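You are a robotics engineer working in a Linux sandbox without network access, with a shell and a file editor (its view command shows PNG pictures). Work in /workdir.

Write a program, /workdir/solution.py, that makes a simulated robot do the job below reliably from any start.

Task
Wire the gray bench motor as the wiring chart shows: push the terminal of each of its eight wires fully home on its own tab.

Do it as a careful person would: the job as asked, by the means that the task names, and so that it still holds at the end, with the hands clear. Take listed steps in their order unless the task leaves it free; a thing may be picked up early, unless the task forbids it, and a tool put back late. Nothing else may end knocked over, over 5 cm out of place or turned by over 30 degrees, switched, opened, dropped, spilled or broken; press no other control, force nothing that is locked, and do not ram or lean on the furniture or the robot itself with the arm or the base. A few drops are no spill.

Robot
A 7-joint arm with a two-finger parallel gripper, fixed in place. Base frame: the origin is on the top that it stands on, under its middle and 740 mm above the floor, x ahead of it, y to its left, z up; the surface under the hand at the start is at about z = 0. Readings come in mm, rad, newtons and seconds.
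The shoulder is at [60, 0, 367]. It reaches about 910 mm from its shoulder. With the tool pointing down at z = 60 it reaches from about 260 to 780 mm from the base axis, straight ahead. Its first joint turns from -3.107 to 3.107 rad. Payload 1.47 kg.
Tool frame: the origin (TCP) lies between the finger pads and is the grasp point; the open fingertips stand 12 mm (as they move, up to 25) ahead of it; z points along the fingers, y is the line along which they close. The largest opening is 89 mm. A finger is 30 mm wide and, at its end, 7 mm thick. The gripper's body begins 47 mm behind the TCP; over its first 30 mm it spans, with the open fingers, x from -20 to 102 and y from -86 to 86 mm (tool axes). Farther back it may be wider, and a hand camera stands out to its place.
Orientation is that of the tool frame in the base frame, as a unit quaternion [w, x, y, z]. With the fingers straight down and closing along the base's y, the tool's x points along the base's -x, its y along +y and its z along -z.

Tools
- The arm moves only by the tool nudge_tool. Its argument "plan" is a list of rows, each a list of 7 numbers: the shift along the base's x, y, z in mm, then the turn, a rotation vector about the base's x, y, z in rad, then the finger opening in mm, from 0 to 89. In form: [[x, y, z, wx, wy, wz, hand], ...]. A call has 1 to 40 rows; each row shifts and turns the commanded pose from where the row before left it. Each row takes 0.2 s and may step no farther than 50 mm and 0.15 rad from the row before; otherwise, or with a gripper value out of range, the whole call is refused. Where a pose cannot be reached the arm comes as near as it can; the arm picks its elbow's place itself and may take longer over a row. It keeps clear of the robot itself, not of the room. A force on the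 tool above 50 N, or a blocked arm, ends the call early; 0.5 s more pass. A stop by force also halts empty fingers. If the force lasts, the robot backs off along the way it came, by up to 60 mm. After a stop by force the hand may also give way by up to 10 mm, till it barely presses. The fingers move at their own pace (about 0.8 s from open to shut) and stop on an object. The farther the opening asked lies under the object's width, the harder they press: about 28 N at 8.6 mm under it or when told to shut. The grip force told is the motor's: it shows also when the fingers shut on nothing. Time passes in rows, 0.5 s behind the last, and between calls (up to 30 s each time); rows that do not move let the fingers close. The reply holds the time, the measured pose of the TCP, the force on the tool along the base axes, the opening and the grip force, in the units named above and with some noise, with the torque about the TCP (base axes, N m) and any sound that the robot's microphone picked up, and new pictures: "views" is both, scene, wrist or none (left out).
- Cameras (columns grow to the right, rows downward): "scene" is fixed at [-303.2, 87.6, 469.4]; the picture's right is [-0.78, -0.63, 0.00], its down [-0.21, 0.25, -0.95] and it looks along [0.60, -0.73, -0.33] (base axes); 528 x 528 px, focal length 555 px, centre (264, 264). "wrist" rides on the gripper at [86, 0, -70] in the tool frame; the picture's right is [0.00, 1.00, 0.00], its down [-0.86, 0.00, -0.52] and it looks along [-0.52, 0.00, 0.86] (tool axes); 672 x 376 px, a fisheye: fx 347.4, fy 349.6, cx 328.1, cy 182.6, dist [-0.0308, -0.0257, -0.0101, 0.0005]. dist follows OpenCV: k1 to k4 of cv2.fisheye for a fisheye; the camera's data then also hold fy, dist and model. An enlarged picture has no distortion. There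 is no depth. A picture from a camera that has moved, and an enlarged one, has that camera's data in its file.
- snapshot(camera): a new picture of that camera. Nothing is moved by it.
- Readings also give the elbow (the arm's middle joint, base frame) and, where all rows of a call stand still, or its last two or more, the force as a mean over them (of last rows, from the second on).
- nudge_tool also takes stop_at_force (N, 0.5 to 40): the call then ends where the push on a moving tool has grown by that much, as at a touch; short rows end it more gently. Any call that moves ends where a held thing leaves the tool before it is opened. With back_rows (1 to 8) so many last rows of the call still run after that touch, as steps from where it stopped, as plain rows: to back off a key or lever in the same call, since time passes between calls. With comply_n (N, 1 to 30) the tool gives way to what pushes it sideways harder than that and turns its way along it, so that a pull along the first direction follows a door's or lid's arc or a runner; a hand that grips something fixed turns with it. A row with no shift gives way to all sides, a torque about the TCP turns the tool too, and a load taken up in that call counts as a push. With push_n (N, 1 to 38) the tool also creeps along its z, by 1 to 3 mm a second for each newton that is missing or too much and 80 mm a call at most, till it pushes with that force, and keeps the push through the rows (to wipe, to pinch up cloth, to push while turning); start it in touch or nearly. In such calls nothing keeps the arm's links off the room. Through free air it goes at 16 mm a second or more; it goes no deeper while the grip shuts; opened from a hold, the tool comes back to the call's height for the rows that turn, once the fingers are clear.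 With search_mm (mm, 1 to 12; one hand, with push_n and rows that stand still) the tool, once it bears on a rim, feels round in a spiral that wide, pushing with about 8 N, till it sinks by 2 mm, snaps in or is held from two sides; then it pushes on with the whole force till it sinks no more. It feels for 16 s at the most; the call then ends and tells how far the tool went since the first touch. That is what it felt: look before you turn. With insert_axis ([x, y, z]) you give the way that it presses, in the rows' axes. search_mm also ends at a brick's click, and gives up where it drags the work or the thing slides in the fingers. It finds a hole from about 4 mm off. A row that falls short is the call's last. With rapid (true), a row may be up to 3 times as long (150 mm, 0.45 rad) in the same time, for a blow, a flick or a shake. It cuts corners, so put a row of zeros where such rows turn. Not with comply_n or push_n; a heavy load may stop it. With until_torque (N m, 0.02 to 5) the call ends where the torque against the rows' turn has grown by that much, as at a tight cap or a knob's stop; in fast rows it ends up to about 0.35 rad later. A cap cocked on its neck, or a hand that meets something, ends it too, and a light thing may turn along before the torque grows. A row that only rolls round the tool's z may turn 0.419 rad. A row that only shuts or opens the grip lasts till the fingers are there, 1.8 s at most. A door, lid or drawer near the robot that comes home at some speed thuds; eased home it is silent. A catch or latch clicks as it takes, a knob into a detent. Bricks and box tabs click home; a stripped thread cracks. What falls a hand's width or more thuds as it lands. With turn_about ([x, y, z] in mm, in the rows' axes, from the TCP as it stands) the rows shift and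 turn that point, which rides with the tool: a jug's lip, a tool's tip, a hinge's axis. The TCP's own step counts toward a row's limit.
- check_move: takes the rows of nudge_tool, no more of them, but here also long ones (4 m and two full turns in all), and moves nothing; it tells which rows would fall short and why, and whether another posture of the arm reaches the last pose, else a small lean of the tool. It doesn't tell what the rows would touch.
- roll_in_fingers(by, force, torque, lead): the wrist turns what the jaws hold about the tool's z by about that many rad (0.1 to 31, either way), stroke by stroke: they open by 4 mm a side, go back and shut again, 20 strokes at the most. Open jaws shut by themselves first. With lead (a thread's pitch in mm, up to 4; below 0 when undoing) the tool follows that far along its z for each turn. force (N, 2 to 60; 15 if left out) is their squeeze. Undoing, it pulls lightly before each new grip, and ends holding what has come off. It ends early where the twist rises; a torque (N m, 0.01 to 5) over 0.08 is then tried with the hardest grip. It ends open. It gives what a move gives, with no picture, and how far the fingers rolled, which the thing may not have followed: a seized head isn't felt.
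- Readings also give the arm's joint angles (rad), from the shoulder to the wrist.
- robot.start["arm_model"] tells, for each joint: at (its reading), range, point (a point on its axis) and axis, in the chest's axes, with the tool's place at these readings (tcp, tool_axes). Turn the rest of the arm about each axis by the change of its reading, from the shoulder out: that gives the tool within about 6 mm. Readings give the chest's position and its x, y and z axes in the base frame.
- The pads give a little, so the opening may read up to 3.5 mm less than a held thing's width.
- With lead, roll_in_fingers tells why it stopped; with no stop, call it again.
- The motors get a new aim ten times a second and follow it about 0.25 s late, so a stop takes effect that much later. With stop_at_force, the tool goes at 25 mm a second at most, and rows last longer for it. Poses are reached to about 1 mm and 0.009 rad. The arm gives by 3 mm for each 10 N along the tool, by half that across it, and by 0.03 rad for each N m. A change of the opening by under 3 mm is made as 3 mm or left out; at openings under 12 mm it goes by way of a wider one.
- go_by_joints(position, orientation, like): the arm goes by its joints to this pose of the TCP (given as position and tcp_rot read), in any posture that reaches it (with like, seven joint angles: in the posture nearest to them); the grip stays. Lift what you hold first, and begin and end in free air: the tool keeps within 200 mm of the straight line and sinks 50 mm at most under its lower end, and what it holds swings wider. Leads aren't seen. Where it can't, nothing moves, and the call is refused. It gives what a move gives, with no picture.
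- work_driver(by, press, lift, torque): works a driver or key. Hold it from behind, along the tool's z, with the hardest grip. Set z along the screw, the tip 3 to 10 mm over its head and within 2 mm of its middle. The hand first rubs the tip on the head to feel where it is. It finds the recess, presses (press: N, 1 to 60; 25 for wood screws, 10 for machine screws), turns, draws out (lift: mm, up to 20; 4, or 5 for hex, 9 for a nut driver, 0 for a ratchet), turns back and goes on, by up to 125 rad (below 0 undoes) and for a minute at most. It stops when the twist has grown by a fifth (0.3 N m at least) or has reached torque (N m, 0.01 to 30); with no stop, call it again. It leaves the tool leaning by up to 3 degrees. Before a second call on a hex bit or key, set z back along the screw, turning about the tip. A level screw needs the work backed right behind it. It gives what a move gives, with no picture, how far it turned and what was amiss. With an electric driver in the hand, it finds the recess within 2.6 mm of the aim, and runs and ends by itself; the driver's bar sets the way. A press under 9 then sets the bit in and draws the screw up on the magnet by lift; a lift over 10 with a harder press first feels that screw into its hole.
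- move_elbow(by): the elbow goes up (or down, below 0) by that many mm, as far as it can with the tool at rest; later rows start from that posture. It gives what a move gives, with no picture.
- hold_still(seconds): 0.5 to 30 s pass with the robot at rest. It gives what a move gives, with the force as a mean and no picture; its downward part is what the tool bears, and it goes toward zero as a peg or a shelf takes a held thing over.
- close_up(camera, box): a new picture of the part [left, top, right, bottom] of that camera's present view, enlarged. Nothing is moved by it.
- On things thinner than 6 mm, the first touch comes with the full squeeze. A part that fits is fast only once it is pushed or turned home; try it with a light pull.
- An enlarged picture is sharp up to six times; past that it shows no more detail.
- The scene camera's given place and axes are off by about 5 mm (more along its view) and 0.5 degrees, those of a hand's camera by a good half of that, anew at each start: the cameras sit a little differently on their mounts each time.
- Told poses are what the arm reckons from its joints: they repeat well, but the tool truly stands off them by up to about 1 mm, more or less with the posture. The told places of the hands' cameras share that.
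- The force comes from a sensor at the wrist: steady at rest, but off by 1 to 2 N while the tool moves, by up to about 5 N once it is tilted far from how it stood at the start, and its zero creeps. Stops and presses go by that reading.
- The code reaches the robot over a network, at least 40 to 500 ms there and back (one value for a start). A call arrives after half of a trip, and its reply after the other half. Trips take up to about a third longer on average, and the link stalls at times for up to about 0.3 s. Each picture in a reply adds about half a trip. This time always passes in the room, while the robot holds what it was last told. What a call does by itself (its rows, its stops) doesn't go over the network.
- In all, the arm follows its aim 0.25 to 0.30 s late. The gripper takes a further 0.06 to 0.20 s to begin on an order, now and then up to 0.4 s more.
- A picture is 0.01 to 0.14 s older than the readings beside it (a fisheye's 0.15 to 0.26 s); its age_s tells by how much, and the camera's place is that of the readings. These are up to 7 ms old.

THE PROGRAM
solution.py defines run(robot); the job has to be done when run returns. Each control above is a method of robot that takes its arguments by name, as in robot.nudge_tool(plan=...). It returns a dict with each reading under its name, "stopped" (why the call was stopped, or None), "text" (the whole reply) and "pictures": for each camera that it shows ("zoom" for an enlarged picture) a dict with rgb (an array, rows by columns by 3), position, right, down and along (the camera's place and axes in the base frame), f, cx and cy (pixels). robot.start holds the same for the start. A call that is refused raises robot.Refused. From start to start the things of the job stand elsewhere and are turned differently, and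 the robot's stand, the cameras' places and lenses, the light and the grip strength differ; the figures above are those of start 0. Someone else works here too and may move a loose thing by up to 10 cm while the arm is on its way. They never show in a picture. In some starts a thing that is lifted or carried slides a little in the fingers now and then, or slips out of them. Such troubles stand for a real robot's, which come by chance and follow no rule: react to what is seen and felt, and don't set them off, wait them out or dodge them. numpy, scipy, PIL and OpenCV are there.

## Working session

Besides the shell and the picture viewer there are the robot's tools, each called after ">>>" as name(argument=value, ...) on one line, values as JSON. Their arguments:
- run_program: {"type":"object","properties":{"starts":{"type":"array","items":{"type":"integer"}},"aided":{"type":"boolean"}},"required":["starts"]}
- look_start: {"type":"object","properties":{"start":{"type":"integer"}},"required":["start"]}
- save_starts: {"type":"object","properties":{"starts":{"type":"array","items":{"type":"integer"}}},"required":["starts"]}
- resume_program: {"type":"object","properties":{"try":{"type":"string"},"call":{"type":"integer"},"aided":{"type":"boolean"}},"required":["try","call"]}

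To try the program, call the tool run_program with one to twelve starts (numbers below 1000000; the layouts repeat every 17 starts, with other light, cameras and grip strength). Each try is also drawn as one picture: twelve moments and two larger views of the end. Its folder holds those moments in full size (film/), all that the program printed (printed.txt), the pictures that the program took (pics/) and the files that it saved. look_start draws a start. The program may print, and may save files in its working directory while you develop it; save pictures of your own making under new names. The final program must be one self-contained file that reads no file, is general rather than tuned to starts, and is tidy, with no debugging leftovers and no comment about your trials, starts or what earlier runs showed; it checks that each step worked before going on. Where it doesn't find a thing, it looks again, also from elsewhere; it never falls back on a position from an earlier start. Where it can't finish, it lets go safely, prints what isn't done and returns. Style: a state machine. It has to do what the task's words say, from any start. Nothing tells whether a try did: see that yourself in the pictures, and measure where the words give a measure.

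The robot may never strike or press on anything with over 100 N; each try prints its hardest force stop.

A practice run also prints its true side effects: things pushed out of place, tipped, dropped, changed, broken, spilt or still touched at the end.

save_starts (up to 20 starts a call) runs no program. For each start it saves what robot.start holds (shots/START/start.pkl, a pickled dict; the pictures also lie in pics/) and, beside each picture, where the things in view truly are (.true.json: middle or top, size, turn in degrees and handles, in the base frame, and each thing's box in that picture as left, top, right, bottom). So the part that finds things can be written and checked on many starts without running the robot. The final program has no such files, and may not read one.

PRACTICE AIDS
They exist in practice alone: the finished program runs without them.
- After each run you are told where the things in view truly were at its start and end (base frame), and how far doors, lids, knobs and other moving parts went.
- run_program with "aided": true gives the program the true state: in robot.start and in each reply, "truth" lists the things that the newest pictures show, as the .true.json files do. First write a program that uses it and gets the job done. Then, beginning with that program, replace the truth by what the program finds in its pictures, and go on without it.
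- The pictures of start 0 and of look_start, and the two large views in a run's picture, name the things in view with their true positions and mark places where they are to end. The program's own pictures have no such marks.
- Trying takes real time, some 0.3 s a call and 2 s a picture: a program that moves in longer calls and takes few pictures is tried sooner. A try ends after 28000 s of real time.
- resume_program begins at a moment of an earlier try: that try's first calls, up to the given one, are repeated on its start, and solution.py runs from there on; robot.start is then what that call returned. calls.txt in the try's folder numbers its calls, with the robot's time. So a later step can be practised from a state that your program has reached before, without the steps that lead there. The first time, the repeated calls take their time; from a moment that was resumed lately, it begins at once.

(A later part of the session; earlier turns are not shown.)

```bash
cd /workdir; wc -l src/*.py; cat src/50_plan.py
```

```text
  247 src/10_model.py
  141 src/20_motor.py
   74 src/30_colours.py
  235 src/40_terminals.py
  223 src/50_plan.py
  185 src/60_arm.py
  480 src/70_job.py
    2 src/90_run.py
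 1587 total
# ---------------------------------------------------------------- planning grasps

HOLD_DEPTH = 22.3       # from the TCP down to the axis of a held terminal
FLOOR_GAP = 0.4         # under the fingertips while they shut
CLEARANCE = 2.0
HANGING = 7.5           # a wire above this height passes over a terminal that lies flat
SHUT = 1.5
APPROACH = 130.0        # the hand comes and goes this far along its fingers
CLEAR_HEIGHT = 185.0    # of the TCP, for moving about over wires and motor

TERMINAL_POINTS = np.vstack([lattice((-2.5, HALF_LENGTH, -HALF_WIDTH, HALF_WIDTH, -HALF_HEIGHT, HALF_HEIGHT), 7),
                             lattice((-HALF_LENGTH, -6, -2.7, 2.7, -2.7, 2.7), 6)])
MOTOR_POINTS = np.vstack([*(TAB_BLADE + foot for foot in TABS),
                          lattice((0, 0, -62, 72, 43, 125), 7), lattice((5, 5, -105, 105, 25, 132), 7),
                          lattice((25, 25, -130, 130, 0, 140), 10), lattice((50, 140, -130, 130, 163, 163), 20)])
# The part of the bench over which the wires of the lower row hang once they are plugged in.
UNDER_LOOPS = np.array([(0, 45), (-42, 43), (-70, 35), (-95, 19), (-118, -2), (-129, -33), (-129, -65), (-117, -97),
                        (-86, -128), (-45, -135), (0, -90)], np.float32)


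@dataclass
class Grasp:
    """Where the hand shuts on a terminal."""
    kind: str               # 'sides' or 'ends'
    tool: Pose
    opening: float
    hold: Pose              # the terminal in the tool frame once the fingers are shut
    cost: float

    @property
    def width(self):
        return float(np.ptp(self.hold(TERMINAL_POINTS)[:, 1]))


def is_upper(tab):
    return bool(TABS[tab, 2] > TABS[0, 2])


def seat(tab):
    """The pose of a terminal that is fully home on this tab."""
    return Pose(TABS[tab] - [HALF_LENGTH, 0, 0])


def obstacles(terminals):
    return np.vstack([MOTOR_POINTS, *(terminal(TERMINAL_POINTS) for terminal in terminals)])


def clearance(tool, opening, points, approach=APPROACH):
    """The least distance from these points to the hand, which comes in that far along its fingers."""
    boxes = hand_boxes(opening)
    local = tool.inverse()(points)[:, None]
    gaps = np.maximum(boxes[:, 0::2] - [0, 0, approach] - local, local - boxes[:, 1::2])
    return float(np.sqrt((np.maximum(gaps, 0) ** 2).sum(2).min()))


def plugging_tool(tab, hold, points):
    """The tool's pose with a terminal that it holds like this fully home, or None if the hand has no room there.

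    To gain room the hand may lean a little, since the terminal then swivels between the pads.
    """
    pivot, options = Pose([HALF_LENGTH - 5, 0, 0]), []
    for pitch in (0, -2, -4, -6, -9, -12, 3, 6, 9, 12):
        tool = seat(tab) @ pivot @ Pose(R=turn('y', pitch)) @ pivot.inverse() @ hold.inverse()
        room = clearance(tool, 14, points, 0)
        if room > 1 and tool.R[2, 2] < -0.75:
            options.append((abs(pitch) + 2.5 * max(3.5 - room, 0), tool))
    return min(options, key=lambda option: option[0])[1] if options else None


def reseating_tool(tab, points):
    """The tool's pose for taking a terminal that is on its tab, or None if the hand has no room there."""
    tool = Pose(seat(tab).p + [-12, 0, HOLD_DEPTH], facing(0))
    return tool if clearance(tool, 19, points) > 0.5 else None


def way_out(tool):
    """The two poses by which the hand leaves from among the wires, and in reverse comes there."""
    above = tool @ Pose([0, 0, -APPROACH])
    return tool @ Pose([0, 0, -62]), Pose(above.p, facing(bearing(-tool.R[:, 0]))).at_height(CLEAR_HEIGHT)


def finger_height(tool, opening):
    """The height of the fingers' lowest corner."""
    return min(tool(corners(box))[:, 2].min() for box in hand_boxes(opening)[:4])


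def upright(terminal):
    """The same terminal with the upper one of its two flat sides as its top."""
    return terminal if terminal.R[2, 2] >= 0 else terminal @ Pose(R=turn('x', 180))


def side_tool(terminal, pitch, lean, reverse, stick_out, opening=17.0, aside=0.0):
    """The tool's pose for holding a terminal by its sides, with the camera behind it or, reversed, ahead of it."""
    heading, rise, _ = attitude(terminal)
    R = turn('z', heading) @ turn('y', -rise) @ turn('x', lean) @ turn('y', rise - pitch) @ facing(180 * reverse)
    slant = np.clip(abs(rise - pitch) / 30, 0, 1)
    pinch = HALF_LENGTH - stick_out + slant * (stick_out - HALF_LENGTH + 1)
    along = (HALF_LENGTH - stick_out - pinch) * (0.75 if reverse else -0.75)
    tool = Pose(terminal([pinch, 0, 0]), R) @ Pose([along, aside, -HOLD_DEPTH + 3 * slant])
    return tool @ Pose([0, 0, max(FLOOR_GAP - finger_height(tool, opening), 0) / R[2, 2]])


def side_grasps(terminal, stick_outs, pitches=()):
    """Holds by the sides in which the mouth is that far ahead of the TCP; leaning, they reach closer to the motor."""
    _, rise, roll = attitude(terminal)
    pitches = {*pitches, *(round(float(np.clip(rise * share, -30, 30))) for share in (0, 0.5, 1))}
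    leans = {0, -4, 4, -7, 7} | {round(float(np.clip(roll, -limit, limit))) for limit in (15, 25, 90)}
    for pitch, lean, reverse, stick_out in itertools.product(pitches, leans, (False, True), stick_outs):
        # The pads turn the terminal onto its nearest pair of faces.
        faces = 90 * round((roll - lean) / 110)
        skew, held = abs(roll - lean - faces), facing(180 * reverse).T @ turn('y', pitch - rise) @ turn('x', faces)
        for opening, aside in ((17, 0), (14, 0), (19, 2), (19, -2)):
            opening += 2 * (skew > 15)
            tool = side_tool(terminal, pitch, lean, reverse, stick_out, opening, aside)
            seen = (tool.inverse() @ terminal).shifted([0, aside, 0])
            pinched = seen([[1, y, z] for y in (-HALF_WIDTH, HALF_WIDTH) for z in (-HALF_HEIGHT, HALF_HEIGHT)])
            bite = fingertip(2 * HALF_WIDTH) - np.sort(pinched[:, 2])[1]
            if bite > 2.6 and tool.R[2, 2] < -0.8:
                cost = (8 * max(6 - bite, 0) + max(skew, 3 * skew - 16) + abs(faces) + abs(rise - pitch)
                        + 3 * abs(opening - 17) + 8 * stick_outs.index(stick_out))
                yield Grasp('sides', tool, opening, Pose(seen.p, held), cost)


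def end_grasps(terminal):
    """Holds from mouth to barrel, just above the wire; tilted back, they reach right up to the motor."""
    heading, rise, _ = attitude(terminal)
    pinch = terminal.p - [0, 0, 1.1 + HALF_LENGTH * abs(terminal.R[2, 0])]
    for yaw in (heading + 90, heading - 90) if abs(rise) < 20 else ():
        for tilt, along in ((3, 0), (-4, -7), (12, 10), (18, 10.5), (24, 11), (30, 11), (-12, -10)):
            R = facing(yaw, tilt)
            tool = Pose(pinch - R @ [along, 0, fingertip(2 * HALF_LENGTH)], R)
            tool = tool.shifted([0, 0, max(0.2 - finger_height(tool, 2 * HALF_LENGTH), 0)])
            yield Grasp('ends', tool, 35.0, tool.inverse() @ upright(terminal), 50 + 0.6 * abs(tilt))


def covered_area(local, x_range, y_range):
    """How many square mm of a strip on both sides of the x axis have a point above or below them."""
    x, y = local[:, 0], abs(local[:, 1])
    cells = local[(x > x_range[0]) & (x < x_range[1]) & (y >= y_range[0]) & (y < y_range[1]), :2] // 2
    return 4.0 * len(np.unique(cells @ [1, 1000]))


def crowding(grasp, own, foreign):
    """The cost of the wire that would get under the fingers or between them, or has to be swept aside."""
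    half, back = grasp.opening / 2, grasp.tool.inverse()
    hanging, low = back(foreign[foreign[:, 2] > HANGING]), back(foreign[foreign[:, 2] <= HANGING])
    cost = 0.1 * covered_area(hanging, (-15, 15), (0, 16))
    if grasp.kind == 'sides':
        cost += 0.4 * covered_area(np.vstack([back(own), low]), (-15, 15), (half, half + 7))
        cost += 1.5 * covered_area(low, (-15, 15), (0, half - 1))
    return cost


def sidestep(tool, loops, points, length, width):
    """The pose near this one, on its level and no closer to the motor, that has the least wire hanging round it."""
    hanging, points, options = tool.inverse()(loops), points[points[:, 2] > 2 * HALF_HEIGHT + 1], [(np.inf, tool)]
    for shift in lattice((-42, 0, -36, 36, 0, 0), 6):
        if min(clearance(tool.shifted(share * shift), 11, points) for share in (0.5, 1)) > CLEARANCE or not shift.any():
            under = covered_area(hanging - shift @ tool.R, (-length / 2, length / 2), (0, width / 2))
            options.append((under + np.hypot(0.5 * shift[0], shift[1]), tool.shifted(shift)))
    return min(options, key=lambda option: option[0])[1]


def sweep(grasp, terminal, loops, points):
    """Where the shut fingers start and end to push hanging wires off a terminal, or None if none hang over it.

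    They only ever push toward the motor, which puts no pull on the terminals that are plugged in.
    """
    if covered_area(grasp.tool.inverse()(loops), (-17, 17), (0, grasp.opening / 2 + 8)) < 20:
        return None
    rise = terminal(SLEEVE)[:, 2].max() + 1.2 - finger_height(grasp.tool, 2 * HALF_WIDTH)
    end = grasp.tool @ Pose([0, 0, rise / grasp.tool.R[2, 2]])
    return sidestep(end, loops, points, 36, 22), end


def near(points, place, radius):
    return points[np.linalg.norm(points[:, :2] - place[:2], axis=1) < radius]


def under_loops(terminal):
    """How deep a terminal and the room to take it reach in under the wires of the lower row."""
    spots = terminal([[HALF_LENGTH, 0, 0], [3, 13, 0], [3, -13, 0], [-22, 13, 0], [-22, -13, 0]])
    return max(cv2.pointPolygonTest(UNDER_LOOPS, (x, y), True) for x, y, _ in spots.tolist())


def lies_free(terminal, tab, points, leans=(0,)):
    """Whether the hand has room to take a terminal for plugging it in."""
    ways = [(True, 21.0), (False, 21.0)] if is_upper(tab) else [(False, 25.5)]
    return any(clearance(side_tool(terminal, 0, lean, *way), 17, points) > CLEARANCE for lean in leans for way in ways)


def laying_tool(terminal, hold, opening):
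    """The tool's pose for laying a held terminal down like this, as nearly as the hand can lean."""
    tool = terminal @ hold.inverse()
    excess = max(np.arccos(np.clip(-tool.R[2, 2], -1, 1)) - np.radians(42), 0)
    R = Rotation.from_rotvec(unit(np.cross(tool.R[:, 2], [0, 0, -1])) * excess).as_matrix() @ tool.R
    tool = Pose(terminal.p - R @ hold.p, R)
    lowest = min(finger_height(tool, opening) - FLOOR_GAP, (tool @ hold)(TERMINAL_POINTS)[:, 2].min())
    return tool.shifted([0, 0, -lowest])


def resting_places(terminal, own, foreign, others, extra_cost):
    """Poses in which a terminal may lie free of wires and other terminals, the best first."""
    own = np.vstack([own, terminal.p])
    root = own[np.argmax(own[:, 0] - abs(own[:, 2] - 40))]
    detours = np.linalg.norm(own - root, axis=1) + np.linalg.norm(own - terminal.p, axis=1)
    reach = max(0.85 * np.percentile(detours, 95), np.linalg.norm(terminal.p - root), 112)
    heading, spots = attitude(terminal)[0], []
    for place in lattice((-220, -40, -150, 150, 0, 0), 6):
        way = np.linalg.norm(place[:2] - terminal.p[:2])
        if np.linalg.norm(place - root) < reach and (way < 100 or np.linalg.norm(place - root) < 130):
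            # A wire swings about its root and takes the terminal part of the way round with it.
            natural = heading + 0.55 * wrapped(bearing(place - root) - bearing(terminal.p - root))
            wires, terminals = near(foreign, place, 40), near(others, place, 62)
            for swing in (0, 25, -25):
                pose = lying(place, natural + swing)
                local, back = pose.inverse()(wires), pose.inverse()(terminals)
                cost = (way + 0.8 * abs(swing) + extra_cost(pose) + covered_area(local, (-28, 16), (0, 9))
                        + 0.2 * covered_area(local, (-30, 20), (9, 19)) + covered_area(back, (-60, -14), (0, 8)))
                spots.append((cost, pose))
    return [pose for _, pose in sorted(spots, key=lambda spot: spot[0])]
```

```bash
cd /workdir; cat src/70_job.py src/90_run.py
```

```text
# ---------------------------------------------------------------- the job

TRAVEL_HEIGHT = 450.0
BOARD = corners((-10, 0, -62, 72, 45, 108))
WIRED_BOARD = corners((-35, 0, -62, 72, 45, 108))
BENCH = corners((-236, 0, -150, 150, 0, 20))
CHART = corners((215, 290, -190, 200, 150, 345))
FINGERS = corners((-15, 15, -20, 20, -10, 25))
BOARD_POSES = [Pose([-110, 0, 200], facing(0)), Pose([-75, -45, 120], facing(35)), Pose([-75, 55, 120], facing(-35)),
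               Pose([-50, 5, 100], facing(0)), Pose([-55, 5, 90], facing(0, 25))]
FINGER_POSES = [Pose([x, y, 200], facing(0, -20)) for x, y in ((-150, 0), (-162, 23), (-139, -17))]
CHART_POSES = [Pose([-170, 0, 300], facing(0, 45)), Pose([-210, 0, 360], facing(0, 40)),
               Pose([-130, 30, 260], facing(-4, 55))]
SURVEY_POSES = [Pose([-52, -85, 220], facing(0, -25)), Pose([-52, 85, 220], facing(0, -25)),
                Pose([-195, 0, 195], facing(0, 7))]
SURVEY_SHIFTS = [(0, 0, 0), (-20, -160, 0), (-20, 160, 0), (-130, -70, 0), (-130, 90, 0), (-10, 0, 40)]
INSPECTION_POSES = [Pose([-60, -50, 150], facing(35)), Pose([-60, 60, 150], facing(-35)),
                    Pose([-20, 0, 190], facing(0, -15))]
WIRING_ORDER = [2, 3, 1, 0, 5, 4, 6, 7]       # the lower row first, and in each row the inner wires first
TRIES_PER_WIRE = 12
RESEATS_PER_WIRE = 2
HITCHES = 16
PUSH_LIMIT = 30.0


class GiveUp(Exception):
    """The job cannot be finished."""


class Job:
    """The state machine: each state is a method that returns the next one."""

    def __init__(self, robot):
        self.robot, self.arm = robot, Arm(robot)
        self.palette = self.table = self.bench = None
        self.searches = 0
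        self.seated = set()         # the tabs onto which a terminal was pushed
        self.inspected = set()      # those that were looked at afterward
        self.confirmed = set()      # those that were then seen to be fully home
        self.loose = {}             # tab: pose of its terminal, as last seen
        self.tries = Counter()      # tab: times that the hand went for its terminal
        self.moves = Counter()      # tab: times that its terminal was laid down elsewhere
        self.reseats = Counter()    # tab: times that its terminal was pushed once more
        self.failures = Counter()   # (tab, kind of grasp): failures since the terminal was last moved
        self.grasps = {}            # tab: the grasp by which its terminal was last taken off the table
        self.tab = self.grasp = self.hold = self.home = self.skew = None
        self.to_plug = True

    def run(self):
        state, hitches = self.find_motor, 0
        while state:
            note('==', state.__name__, self.tab)  #DEV
            try:
                state = state()
            except (Blocked, self.robot.Refused, GiveUp) as trouble:
                note('BLOCKED', trouble)  #DEV
                hitches += 1
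                if isinstance(trouble, GiveUp) or hitches > HITCHES or self.palette is None:
                    print(f'Stopping: {trouble}')
                    state = self.give_up
                else:
                    state = self.set_down if self.holding and state != self.set_down else self.let_go

    @property
    def holding(self):
        return self.hold is not None and self.arm.width > self.arm.opening + 2.5

    def give_up(self):
        for step in [self.set_down] * self.holding + [self.let_go, self.withdraw]:
            with contextlib.suppress(Blocked, self.robot.Refused):
                step()
        return self.report

    def report(self):
        for tab, name in enumerate(TAB_NAMES):
            if tab not in self.seated:
                print(f'Not done: the {name} tab has no wire.')
            elif tab not in self.confirmed:
                print(f'Not sure: the terminal on the {name} tab was not seen to be fully home.')
        if len(self.confirmed) == len(TABS):
            print('All eight terminals are home.')

    # -- getting to know the bench

    def travel(self, place, yaw, tilt):
        """Goes high over everything on the bench, round the base, to a place in the base frame."""
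        arm = self.arm
        first, last = bearing(arm.pose.p), bearing(place)
        radius = np.clip(min(np.linalg.norm(arm.pose.p[:2]), np.linalg.norm(place[:2])), 330, 480)
        arc = [Pose(turn('z', angle) @ [radius, 0, TRAVEL_HEIGHT], facing(yaw + angle - last))
               for angle in np.linspace(first, last, int(abs(last - first) / 20) + 2)]
        with contextlib.suppress(Blocked):
            arm.move(arc[0], opening=89.0)
        arm.raise_elbow()
        with contextlib.suppress(Blocked):
            arm.move(*arc, Pose([*place[:2], TRAVEL_HEIGHT], facing(yaw, tilt)))

    def board_near(self, place):
        """Looks at a place from several sides for the terminal board."""
        for side in np.roll((55, -55, 0), self.searches):
            eye = np.r_[place, 0] - turn('z', bearing(place) + side) @ [190, 0, 0]
            yaw = bearing(place) + (65 if side >= 0 else -65)
            self.travel(eye - facing(yaw, -20) @ self.arm.eye.p, yaw, -20)
            frame = find_board(self.arm.look(np.r_[place, 0] + corners((-170, 170, -170, 170, 50, 50))))
            if frame:
                return frame
        return None

    def find_motor(self):
        arm, views, tried = self.arm, [], []
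        arm.frame = Pose()
        ahead = bearing(arm.pose.p)
        for angle in (None, 0, -55, 55, -110, 110):
            if angle is not None:
                angle = float(np.clip(ahead + angle, -150, 150))
                self.travel(turn('z', angle) @ [400, 0, 0], angle + 75, -20)
                arm.rest()
            for camera in ('scene', 'wrist'):
                views.append(arm.view(self.robot.snapshot(camera=camera)['pictures'][camera]))
            for place in wire_fans(views):
                if all(np.linalg.norm(place - earlier) > 60 for earlier in tried):
                    tried.append(place)
                    frame = self.board_near(place)
                    if frame:
                        arm.frame = frame
                        return self.calibrate
        raise GiveUp('the motor was not found')

    def calibrate(self):
        """Measures the place of the tabs and, with it, how the wrist camera sits."""
        arm, calibration, sightings, fingers = self.arm, Calibration(self.arm.frame), 0, []
        arm.move(BOARD_POSES[0].at_height(380))
        arm.raise_elbow()
        for pose in BOARD_POSES:
            sightings += calibration.add_board(arm.as_told(arm.look_from(pose, BOARD)))
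            arm.frame, arm.mount = calibration.frame, calibration.mount
            if not sightings:
                break
        for pose in FINGER_POSES:
            arm.move(arm.within_reach(pose), opening=17.0)
            arm.rest()
            fingers.append(arm.as_told(arm.zoom(FINGERS)))
        if sightings >= 3 and calibration.add_fingers(fingers):
            arm.frame, arm.mount = calibration.frame, calibration.mount
            self.table = np.median(arm.look(BENCH).rgb.reshape(-1, 3), axis=0)
            return self.read_chart
        self.searches += 1
        if self.searches == 3:
            raise GiveUp('the tabs could not be measured')
        arm.move(BOARD_POSES[0].at_height(TRAVEL_HEIGHT), opening=89.0)
        arm.rest()
        return self.find_motor

    def read_chart(self):
        for pose in CHART_POSES:
            chart = read_swatches(self.arm.look_from(pose, CHART))
            if chart:
                self.palette = Palette(*chart, self.table)
                return self.survey
        raise GiveUp('the chart could not be read')

    # -- choosing a terminal

    @property
    def due(self):
        """The tabs that may be wired next."""
        waiting = [tab for tab in WIRING_ORDER if tab not in self.seated]
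        return [tab for tab in waiting if is_upper(tab) == is_upper(waiting[0])]

    def survey(self):
        """Finds the loose terminals, also any that has come off its tab again."""
        for shift in SURVEY_SHIFTS:
            region = BENCH + [*shift[:2], 0]
            views = [self.arm.look_from(pose.shifted(shift), region) for pose in SURVEY_POSES]
            self.arm.raise_elbow()
            self.bench = Survey(views, self.palette, region)
            found = {tab: self.bench.terminal(tab) for tab in WIRING_ORDER}
            self.seated -= {tab for tab, (pose, agreement) in found.items()
                            if agreement > 0.55 and np.linalg.norm(pose.p - seat(tab).p) > 15}
            self.loose = {tab: pose for tab, (pose, _) in found.items() if pose and tab not in self.seated}
            note('loose', {tab: (*pose.p.round().astype(int).tolist(), *np.round(attitude(pose)).astype(int).tolist()) for tab, pose in self.loose.items()})  #DEV
            if any(tab in self.loose for tab in self.due):
                return self.choose
        raise GiveUp('a terminal was not found')

    def neighbours(self, tab):
        """The poses of all the other terminals."""
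        poses = {**self.loose, **{other: seat(other) for other in self.seated}}
        return [pose for other, pose in poses.items() if other != tab]

    def wired_before(self, tab):
        """The poses that the terminals of the row below will have."""
        return [seat(other) for other in WIRING_ORDER if is_upper(other) < is_upper(tab)]

    def wires(self, tab):
        """Points of the terminal's own wire, and of all the others."""
        own = self.bench.points[tab]
        own = own[np.linalg.norm(own[:, :2] - self.loose[tab].p[:2], axis=1) > 17]
        return own, np.vstack([wire for other, wire in enumerate(self.bench.points) if other != tab])

    @property
    def loops(self):
        """Points of the wires that hang from the tabs."""
        points = np.vstack([np.empty((0, 3)), *(self.bench.points[tab] for tab in self.seated)])
        return points[points[:, 2] > HANGING]

    def best_grasp(self, tab, to_plug):
        """The best grasp for plugging a terminal in, or for just moving it; None if there is no room for any."""
        terminal, points = self.loose[tab], obstacles(self.neighbours(tab))
        if to_plug:
            grasps = list(side_grasps(terminal, (21.0, 25.5) if is_upper(tab) else (25.5,)))
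        else:
            grasps = [*side_grasps(terminal, (18.0, 25.5, -4.0)), *end_grasps(terminal)]
        grasps = [grasp for grasp in grasps if abs(self.arm.twist(grasp.tool)) < 155]
        own, foreign = (near(wire, terminal.p, 70) for wire in self.wires(tab))
        for grasp in grasps:
            grasp.cost += crowding(grasp, own, foreign) + 90 * self.failures[tab, grasp.kind]
            grasp.cost += 0.05 * abs(self.arm.twist(grasp.tool))

        def with_room():
            for grasp in sorted(grasps, key=lambda grasp: grasp.cost):
                room = clearance(grasp.tool, grasp.opening, points)
                if room >= CLEARANCE and (not to_plug or plugging_tool(tab, grasp.hold, points)):
                    grasp.cost += 12 * max(5 - room, 0)
                    yield grasp
        grasps = sorted(itertools.islice(with_room(), 40), key=lambda grasp: grasp.cost)
        tool = self.arm.first_in_reach(grasp.tool for grasp in grasps)
        return next((grasp for grasp in grasps if grasp.tool is tool), None)

    def choose(self):
        """Picks the next terminal to plug in or, where it has no room for that, to lay down elsewhere."""
        tabs = [tab for tab in WIRING_ORDER if tab in self.loose and self.tries[tab] < TRIES_PER_WIRE]
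        options = [(tab, False, 200) for tab in tabs if tab not in self.due and self.gets_shut_in(tab)]
        for limit, tab in itertools.product((170, 350, np.inf), [tab for tab in tabs if tab in self.due]):
            # A terminal that is hard to take is not put off, since the other wires would shut it in.
            patience = 60 + 75 * (self.failures[tab, 'sides'] + self.failures[tab, 'ends']) - 40 * self.moves[tab]
            options += [(tab, True, limit + 120 * self.moves[tab]), (tab, False, limit + patience)]
        best_grasp = lru_cache(self.best_grasp)
        for tab, to_plug, limit in options:
            grasp = best_grasp(tab, to_plug)
            note('plan', tab, to_plug, limit, dev_grasp(grasp))  #DEV
            if grasp and grasp.cost < limit:
                self.tab, self.to_plug, self.grasp = tab, to_plug, grasp
                return self.approach
        raise GiveUp('no way was found to take a terminal')

    def gets_shut_in(self, tab):
        """Whether a terminal of the upper row had better be moved before the lower row is wired."""
        terminal = self.loose[tab]
        free = lies_free(terminal, tab, obstacles(self.wired_before(tab)), (0, 4, -4))
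        return self.tries[tab] < 3 and (not free or under_loops(terminal) > 8 * self.moves[tab])

    # -- taking it

    def approach(self):
        """Looks at the chosen terminal from close by and plans the grasp again from that."""
        arm, tab = self.arm, self.tab
        self.tries[tab] += 1
        low, high = way_out(self.grasp.tool)
        arm.move(high, opening=self.grasp.opening)
        arm.move(low, careful=True)
        view = arm.look(self.loose[tab].p + corners((-38, 38, -38, 38, 0, 0)))
        terminal = self.bench.refine(tab, self.loose[tab], view)
        if terminal is None:
            return self.withdraw
        self.loose[tab] = terminal
        self.bench.narrow(view)
        self.grasp = self.to_plug and self.best_grasp(tab, True)
        if not self.grasp:
            self.to_plug, self.grasp = False, self.best_grasp(tab, False)
        note('replan', tab, self.to_plug, dev_grasp(self.grasp))  #DEV
        if not self.grasp:
            return self.withdraw
        if np.linalg.norm(turn_between(low.R, self.grasp.tool.R)) > 0.3:
            arm.move(high, way_out(self.grasp.tool)[1])
        return self.part_wires

    def part_wires(self):
        """Comes down to just above the terminal, pushing aside the wires that hang over it."""
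        arm, grasp = self.arm, self.grasp
        way = sweep(grasp, self.loose[self.tab], self.loops, obstacles(self.neighbours(self.tab)))
        if way:
            start, end = way
            note('sweep', start.p - end.p)  #DEV
            low, high = way_out(start)
            arm.move(way_out(grasp.tool)[1], high)
            arm.grip(SHUT)
            arm.move(low, start, end, careful=True)
            arm.grip(grasp.opening)
            dev_look(self)  #DEV
        else:
            arm.move(way_out(grasp.tool)[0], grasp.tool @ Pose([0, 0, -12]), opening=grasp.opening, careful=True)
        return self.pick

    def pick(self):
        """Comes down round the terminal, feeling for the table, and shuts the fingers."""
        arm, grasp = self.arm, self.grasp
        self.failures[self.tab, grasp.kind] += 1
        arm.rest()
        if grasp.kind == 'ends' or finger_height(grasp.tool, grasp.opening) > 1.2:
            # Bearing down a little keeps the wire from lifting a finger over the barrel.
            arm.feel(grasp.tool.shifted([0, 0, -1.2 * (grasp.kind == 'ends')]), 8, 2)
        else:
            if not arm.feel(grasp.tool.shifted([0, 0, 1.5]), 4, 3):
                arm.feel(grasp.tool.shifted([0, 0, -3.5]), 3, 0.5)
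            arm.nudge([0, 0, FLOOR_GAP])
        note('down', arm.pose.p - grasp.tool.p)  #DEV
        middle = self.loose[self.tab].p
        if arm.pose.inverse()(middle)[2] > fingertip(2 * HALF_WIDTH) + 1.1:
            return self.withdraw
        arm.grip(0.0 if grasp.kind == 'sides' else 2 * HALF_LENGTH - 5)
        if abs(arm.width - grasp.width) > 2.2:
            return self.let_go
        self.hold = Pose([grasp.hold.p[0], 0, arm.pose.inverse()(middle)[2]], grasp.hold.R)
        self.grasps[self.tab] = grasp
        return self.lift if self.to_plug else self.set_down

    def resting_tools(self):
        """Places for the hand at which the terminal that it holds comes to lie free, the best first."""
        tab, terminal, opening = self.tab, self.loose[self.tab], self.grasp.opening
        others = self.neighbours(tab)
        now, later = obstacles(others), obstacles(others + self.wired_before(tab))

        def extra_cost(pose):
            unmoved = not self.to_plug and np.linalg.norm(pose.p - terminal.p) < 12 * (1 + self.moves[tab])
            return 100 * unmoved + 8 * is_upper(tab) * max(under_loops(pose) + 12, 0)
        for pose in resting_places(terminal, *self.wires(tab), now[len(MOTOR_POINTS):], extra_cost):
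            # The wire's spring turns the terminal and draws it back a little when it is let go.
            back = pose.p + 4 * unit(terminal.p - pose.p)
            sprung = [pose] + [lying(back, attitude(pose)[0] + error) for error in (-10, 10)]
            tool = laying_tool(pose, self.hold, opening)
            if (abs(self.arm.twist(tool)) < 160 and all(lies_free(spot, tab, later) for spot in sprung)
                    and clearance(tool, opening, now) >= 2 * CLEARANCE):
                note('rest', pose.p, round(attitude(pose)[0]))  #DEV
                yield tool

    def set_down(self):
        arm = self.arm
        rest = arm.first_in_reach(self.resting_tools()) or self.grasp.tool
        raised = arm.pose @ Pose([0, 0, -12])
        arm.move(raised, rest @ Pose([0, 0, min(rest.p[2] - raised.p[2], -12)]), rest @ Pose([0, 0, -8]), careful=True)
        arm.feel(rest, 4, 3)
        self.moves[self.tab] += 1
        self.failures[self.tab, 'sides'] = self.failures[self.tab, 'ends'] = 0
        return self.let_go

    def let_go(self):
        arm = self.arm
        arm.grip(max(17.0, arm.opening, arm.width + 6 * (arm.opening < arm.width - 1)))
        self.hold = None
        return self.withdraw

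    def withdraw(self):
        arm = self.arm
        if arm.pose.p[2] < CLEAR_HEIGHT - 10:
            low, high = way_out(arm.pose)
            arm.move(low if low.p[2] < CLEAR_HEIGHT and arm.reaches(low) else high, careful=True)
            arm.move(high)
        row_done = len(self.due) == 4 and self.seated != self.inspected
        return self.inspect if row_done or not self.due else self.survey

    # -- plugging it in

    def check_hold(self, then):
        """Measures how the terminal sits in the fingers, and goes on only if it can be plugged in like that."""
        arm = self.arm
        view = arm.look((arm.pose @ self.hold)(corners((-26, 24, -17, 17, -6, 6))))
        if not self.holding:
            return self.let_go
        hold = measure_hold(view, self.hold)
        note('hold', self.hold.p, hold and hold.p, arm.width, dev_truth(self, view))  #DEV
        if hold is None:
            return self.set_down
        self.hold, self.home = hold, plugging_tool(self.tab, hold, obstacles(self.neighbours(self.tab)))
        return then if self.home else self.set_down

    def lift(self):
        """Draws the terminal out from under the wires that hang there, so that none of them is taken along."""
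        raised = self.arm.pose @ Pose([0, 0, -8])
        aside = sidestep(raised, self.loops, obstacles(self.neighbours(self.tab)), 58, 46)
        note('sidestep', aside.p - raised.p)  #DEV
        self.arm.move(raised, aside, aside @ Pose([0, 0, -22]), careful=True)
        return self.check_hold(self.carry)

    def carry(self):
        """Takes the terminal high over the other wires to just before its tab."""
        arm, home = self.arm, self.home
        arm.move(arm.pose @ Pose([0, 0, arm.pose.p[2] - home.p[2] - 28]), home.shifted([-48, 0, 28]),
                 home.shifted([-28, 0, 20]), home.shifted([-21, 0, 0]), careful=True)
        return self.check_hold(self.push)

    def press(self, home):
        """Pushes in steps, giving way to the sides, till the terminal snaps on; returns whether it then holds."""
        arm = self.arm
        arm.nudge(home.p - arm.pose.p)
        aim, lean, snapped = home.p, np.zeros(3), False
        for _ in range(12):
            snapped, force = snapped or 'snap' in str(arm.reading.get('heard')), arm.force
            if -force[0] > (16 if snapped else PUSH_LIMIT) or arm.pose.p[0] > home.p[0] + 6:
                break
            step, error = np.array([3.5, 0.3 * force[1], 0.3 * force[2]]), turn_between(arm.pose.R, home.R)
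            arm.nudge(step, 1.5, error)
            aim, lean = aim + step, lean + error
        arm.nudge(arm.pose.p - aim, 4, -lean)
        short = home.p[0] - arm.pose.p[0]
        before, zero = arm.pose.p[0], arm.force[0]
        arm.nudge([-3.5, 0, 0], 4)
        pull, given = arm.force[0] - zero, before - arm.pose.p[0]
        note('pushed', snapped, arm.pose.p - home.p, 'pull', round(pull, 1), round(given, 1), arm.force)  #DEV
        arm.nudge([3.5, 0, 0], 4)
        return pull > 2 and given < 1 and (short < 4 if snapped else abs(short) < 1.5)

    def push(self):
        arm = self.arm
        for height in (0.0, 1.5, -1.5):
            home = self.home.shifted([0, 0, height])
            arm.move(home.shifted([-14, 0, 0]), careful=True)
            arm.rest()
            if self.press(home):
                self.seated.add(self.tab)
                return self.release
            arm.feel(self.home.shifted([-21, 0, 0]), 25)
            trouble = self.check_hold(None)
            if trouble:
                return trouble
        return self.set_down

    def release(self):
        """Lets go and leaves backward, from under the upper tabs."""
        arm = self.arm
        arm.grip(17.0)
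        self.hold = None
        self.inspected.discard(self.tab)
        at = arm.pose.shifted([min(-30 - arm.pose.p[0], -4), 0, 3])
        arm.move(at, at @ Pose([0, 0, -10]), at.shifted([-20, 0, 0]) @ Pose([0, 0, -35]), careful=True)
        return self.withdraw

    # -- checking the work

    def inspect(self):
        """Looks at the wired tabs from three sides for a terminal that sits askew or not fully home."""
        views = [self.arm.look_from(pose, WIRED_BOARD) for pose in INSPECTION_POSES]
        found = {tab: measure_seat(views, seat(tab)) for tab in sorted(self.seated)}
        depth = max(np.median([pose.p[0] for pose in found.values() if pose] or [0]), -HALF_LENGTH - 1)
        self.inspected = set(self.seated)
        self.confirmed = {tab for tab, pose in found.items()
                          if pose and pose.p[0] > depth - 0.7 and np.hypot(*attitude(pose)[:2]) < 4.5}
        for tab, pose in found.items():
            home = reseating_tool(tab, obstacles(self.neighbours(tab)))
            if tab not in self.confirmed and home and self.reseats[tab] < RESEATS_PER_WIRE:
                self.tab, self.home, self.skew = tab, home, attitude(pose)[0] if pose else 0.0
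                return self.reseat
        return self.survey if self.due else self.report

    def reseat(self):
        """Takes a terminal on its tab once more, sets it straight and pushes it home."""
        arm, home, foot = self.arm, self.home, Pose(TABS[self.tab])
        self.reseats[self.tab] += 1
        self.inspected.discard(self.tab)
        around = foot @ Pose([-1.5, 0, 0], turn('z', self.skew)) @ foot.inverse() @ home
        behind = around.shifted([-7, 0, 0])
        low, high = way_out(behind)
        arm.move(high, opening=19.0)
        arm.move(low, behind, around, careful=True)
        arm.grip(0.0)
        if arm.width < 5:
            return self.release
        arm.feel(home.shifted([-1, 0, 0]), 25)
        return self.release if self.reseats[self.tab] == 1 and self.press(home) else self.unplug

    def unplug(self):
        """Draws a terminal that will not go fully home off its tab, to plug it in anew."""
        tab = self.tab
        self.seated.discard(tab)
        self.grasp, self.to_plug, self.hold = self.grasps[tab], True, self.home.inverse() @ seat(tab)
        self.loose[tab] = self.grasp.tool @ self.grasp.hold
        self.arm.feel(self.home.shifted([-30, 0, 0]), 30, 3)
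        return self.check_hold(self.carry)


def run(robot):
    Job(robot).run()
```

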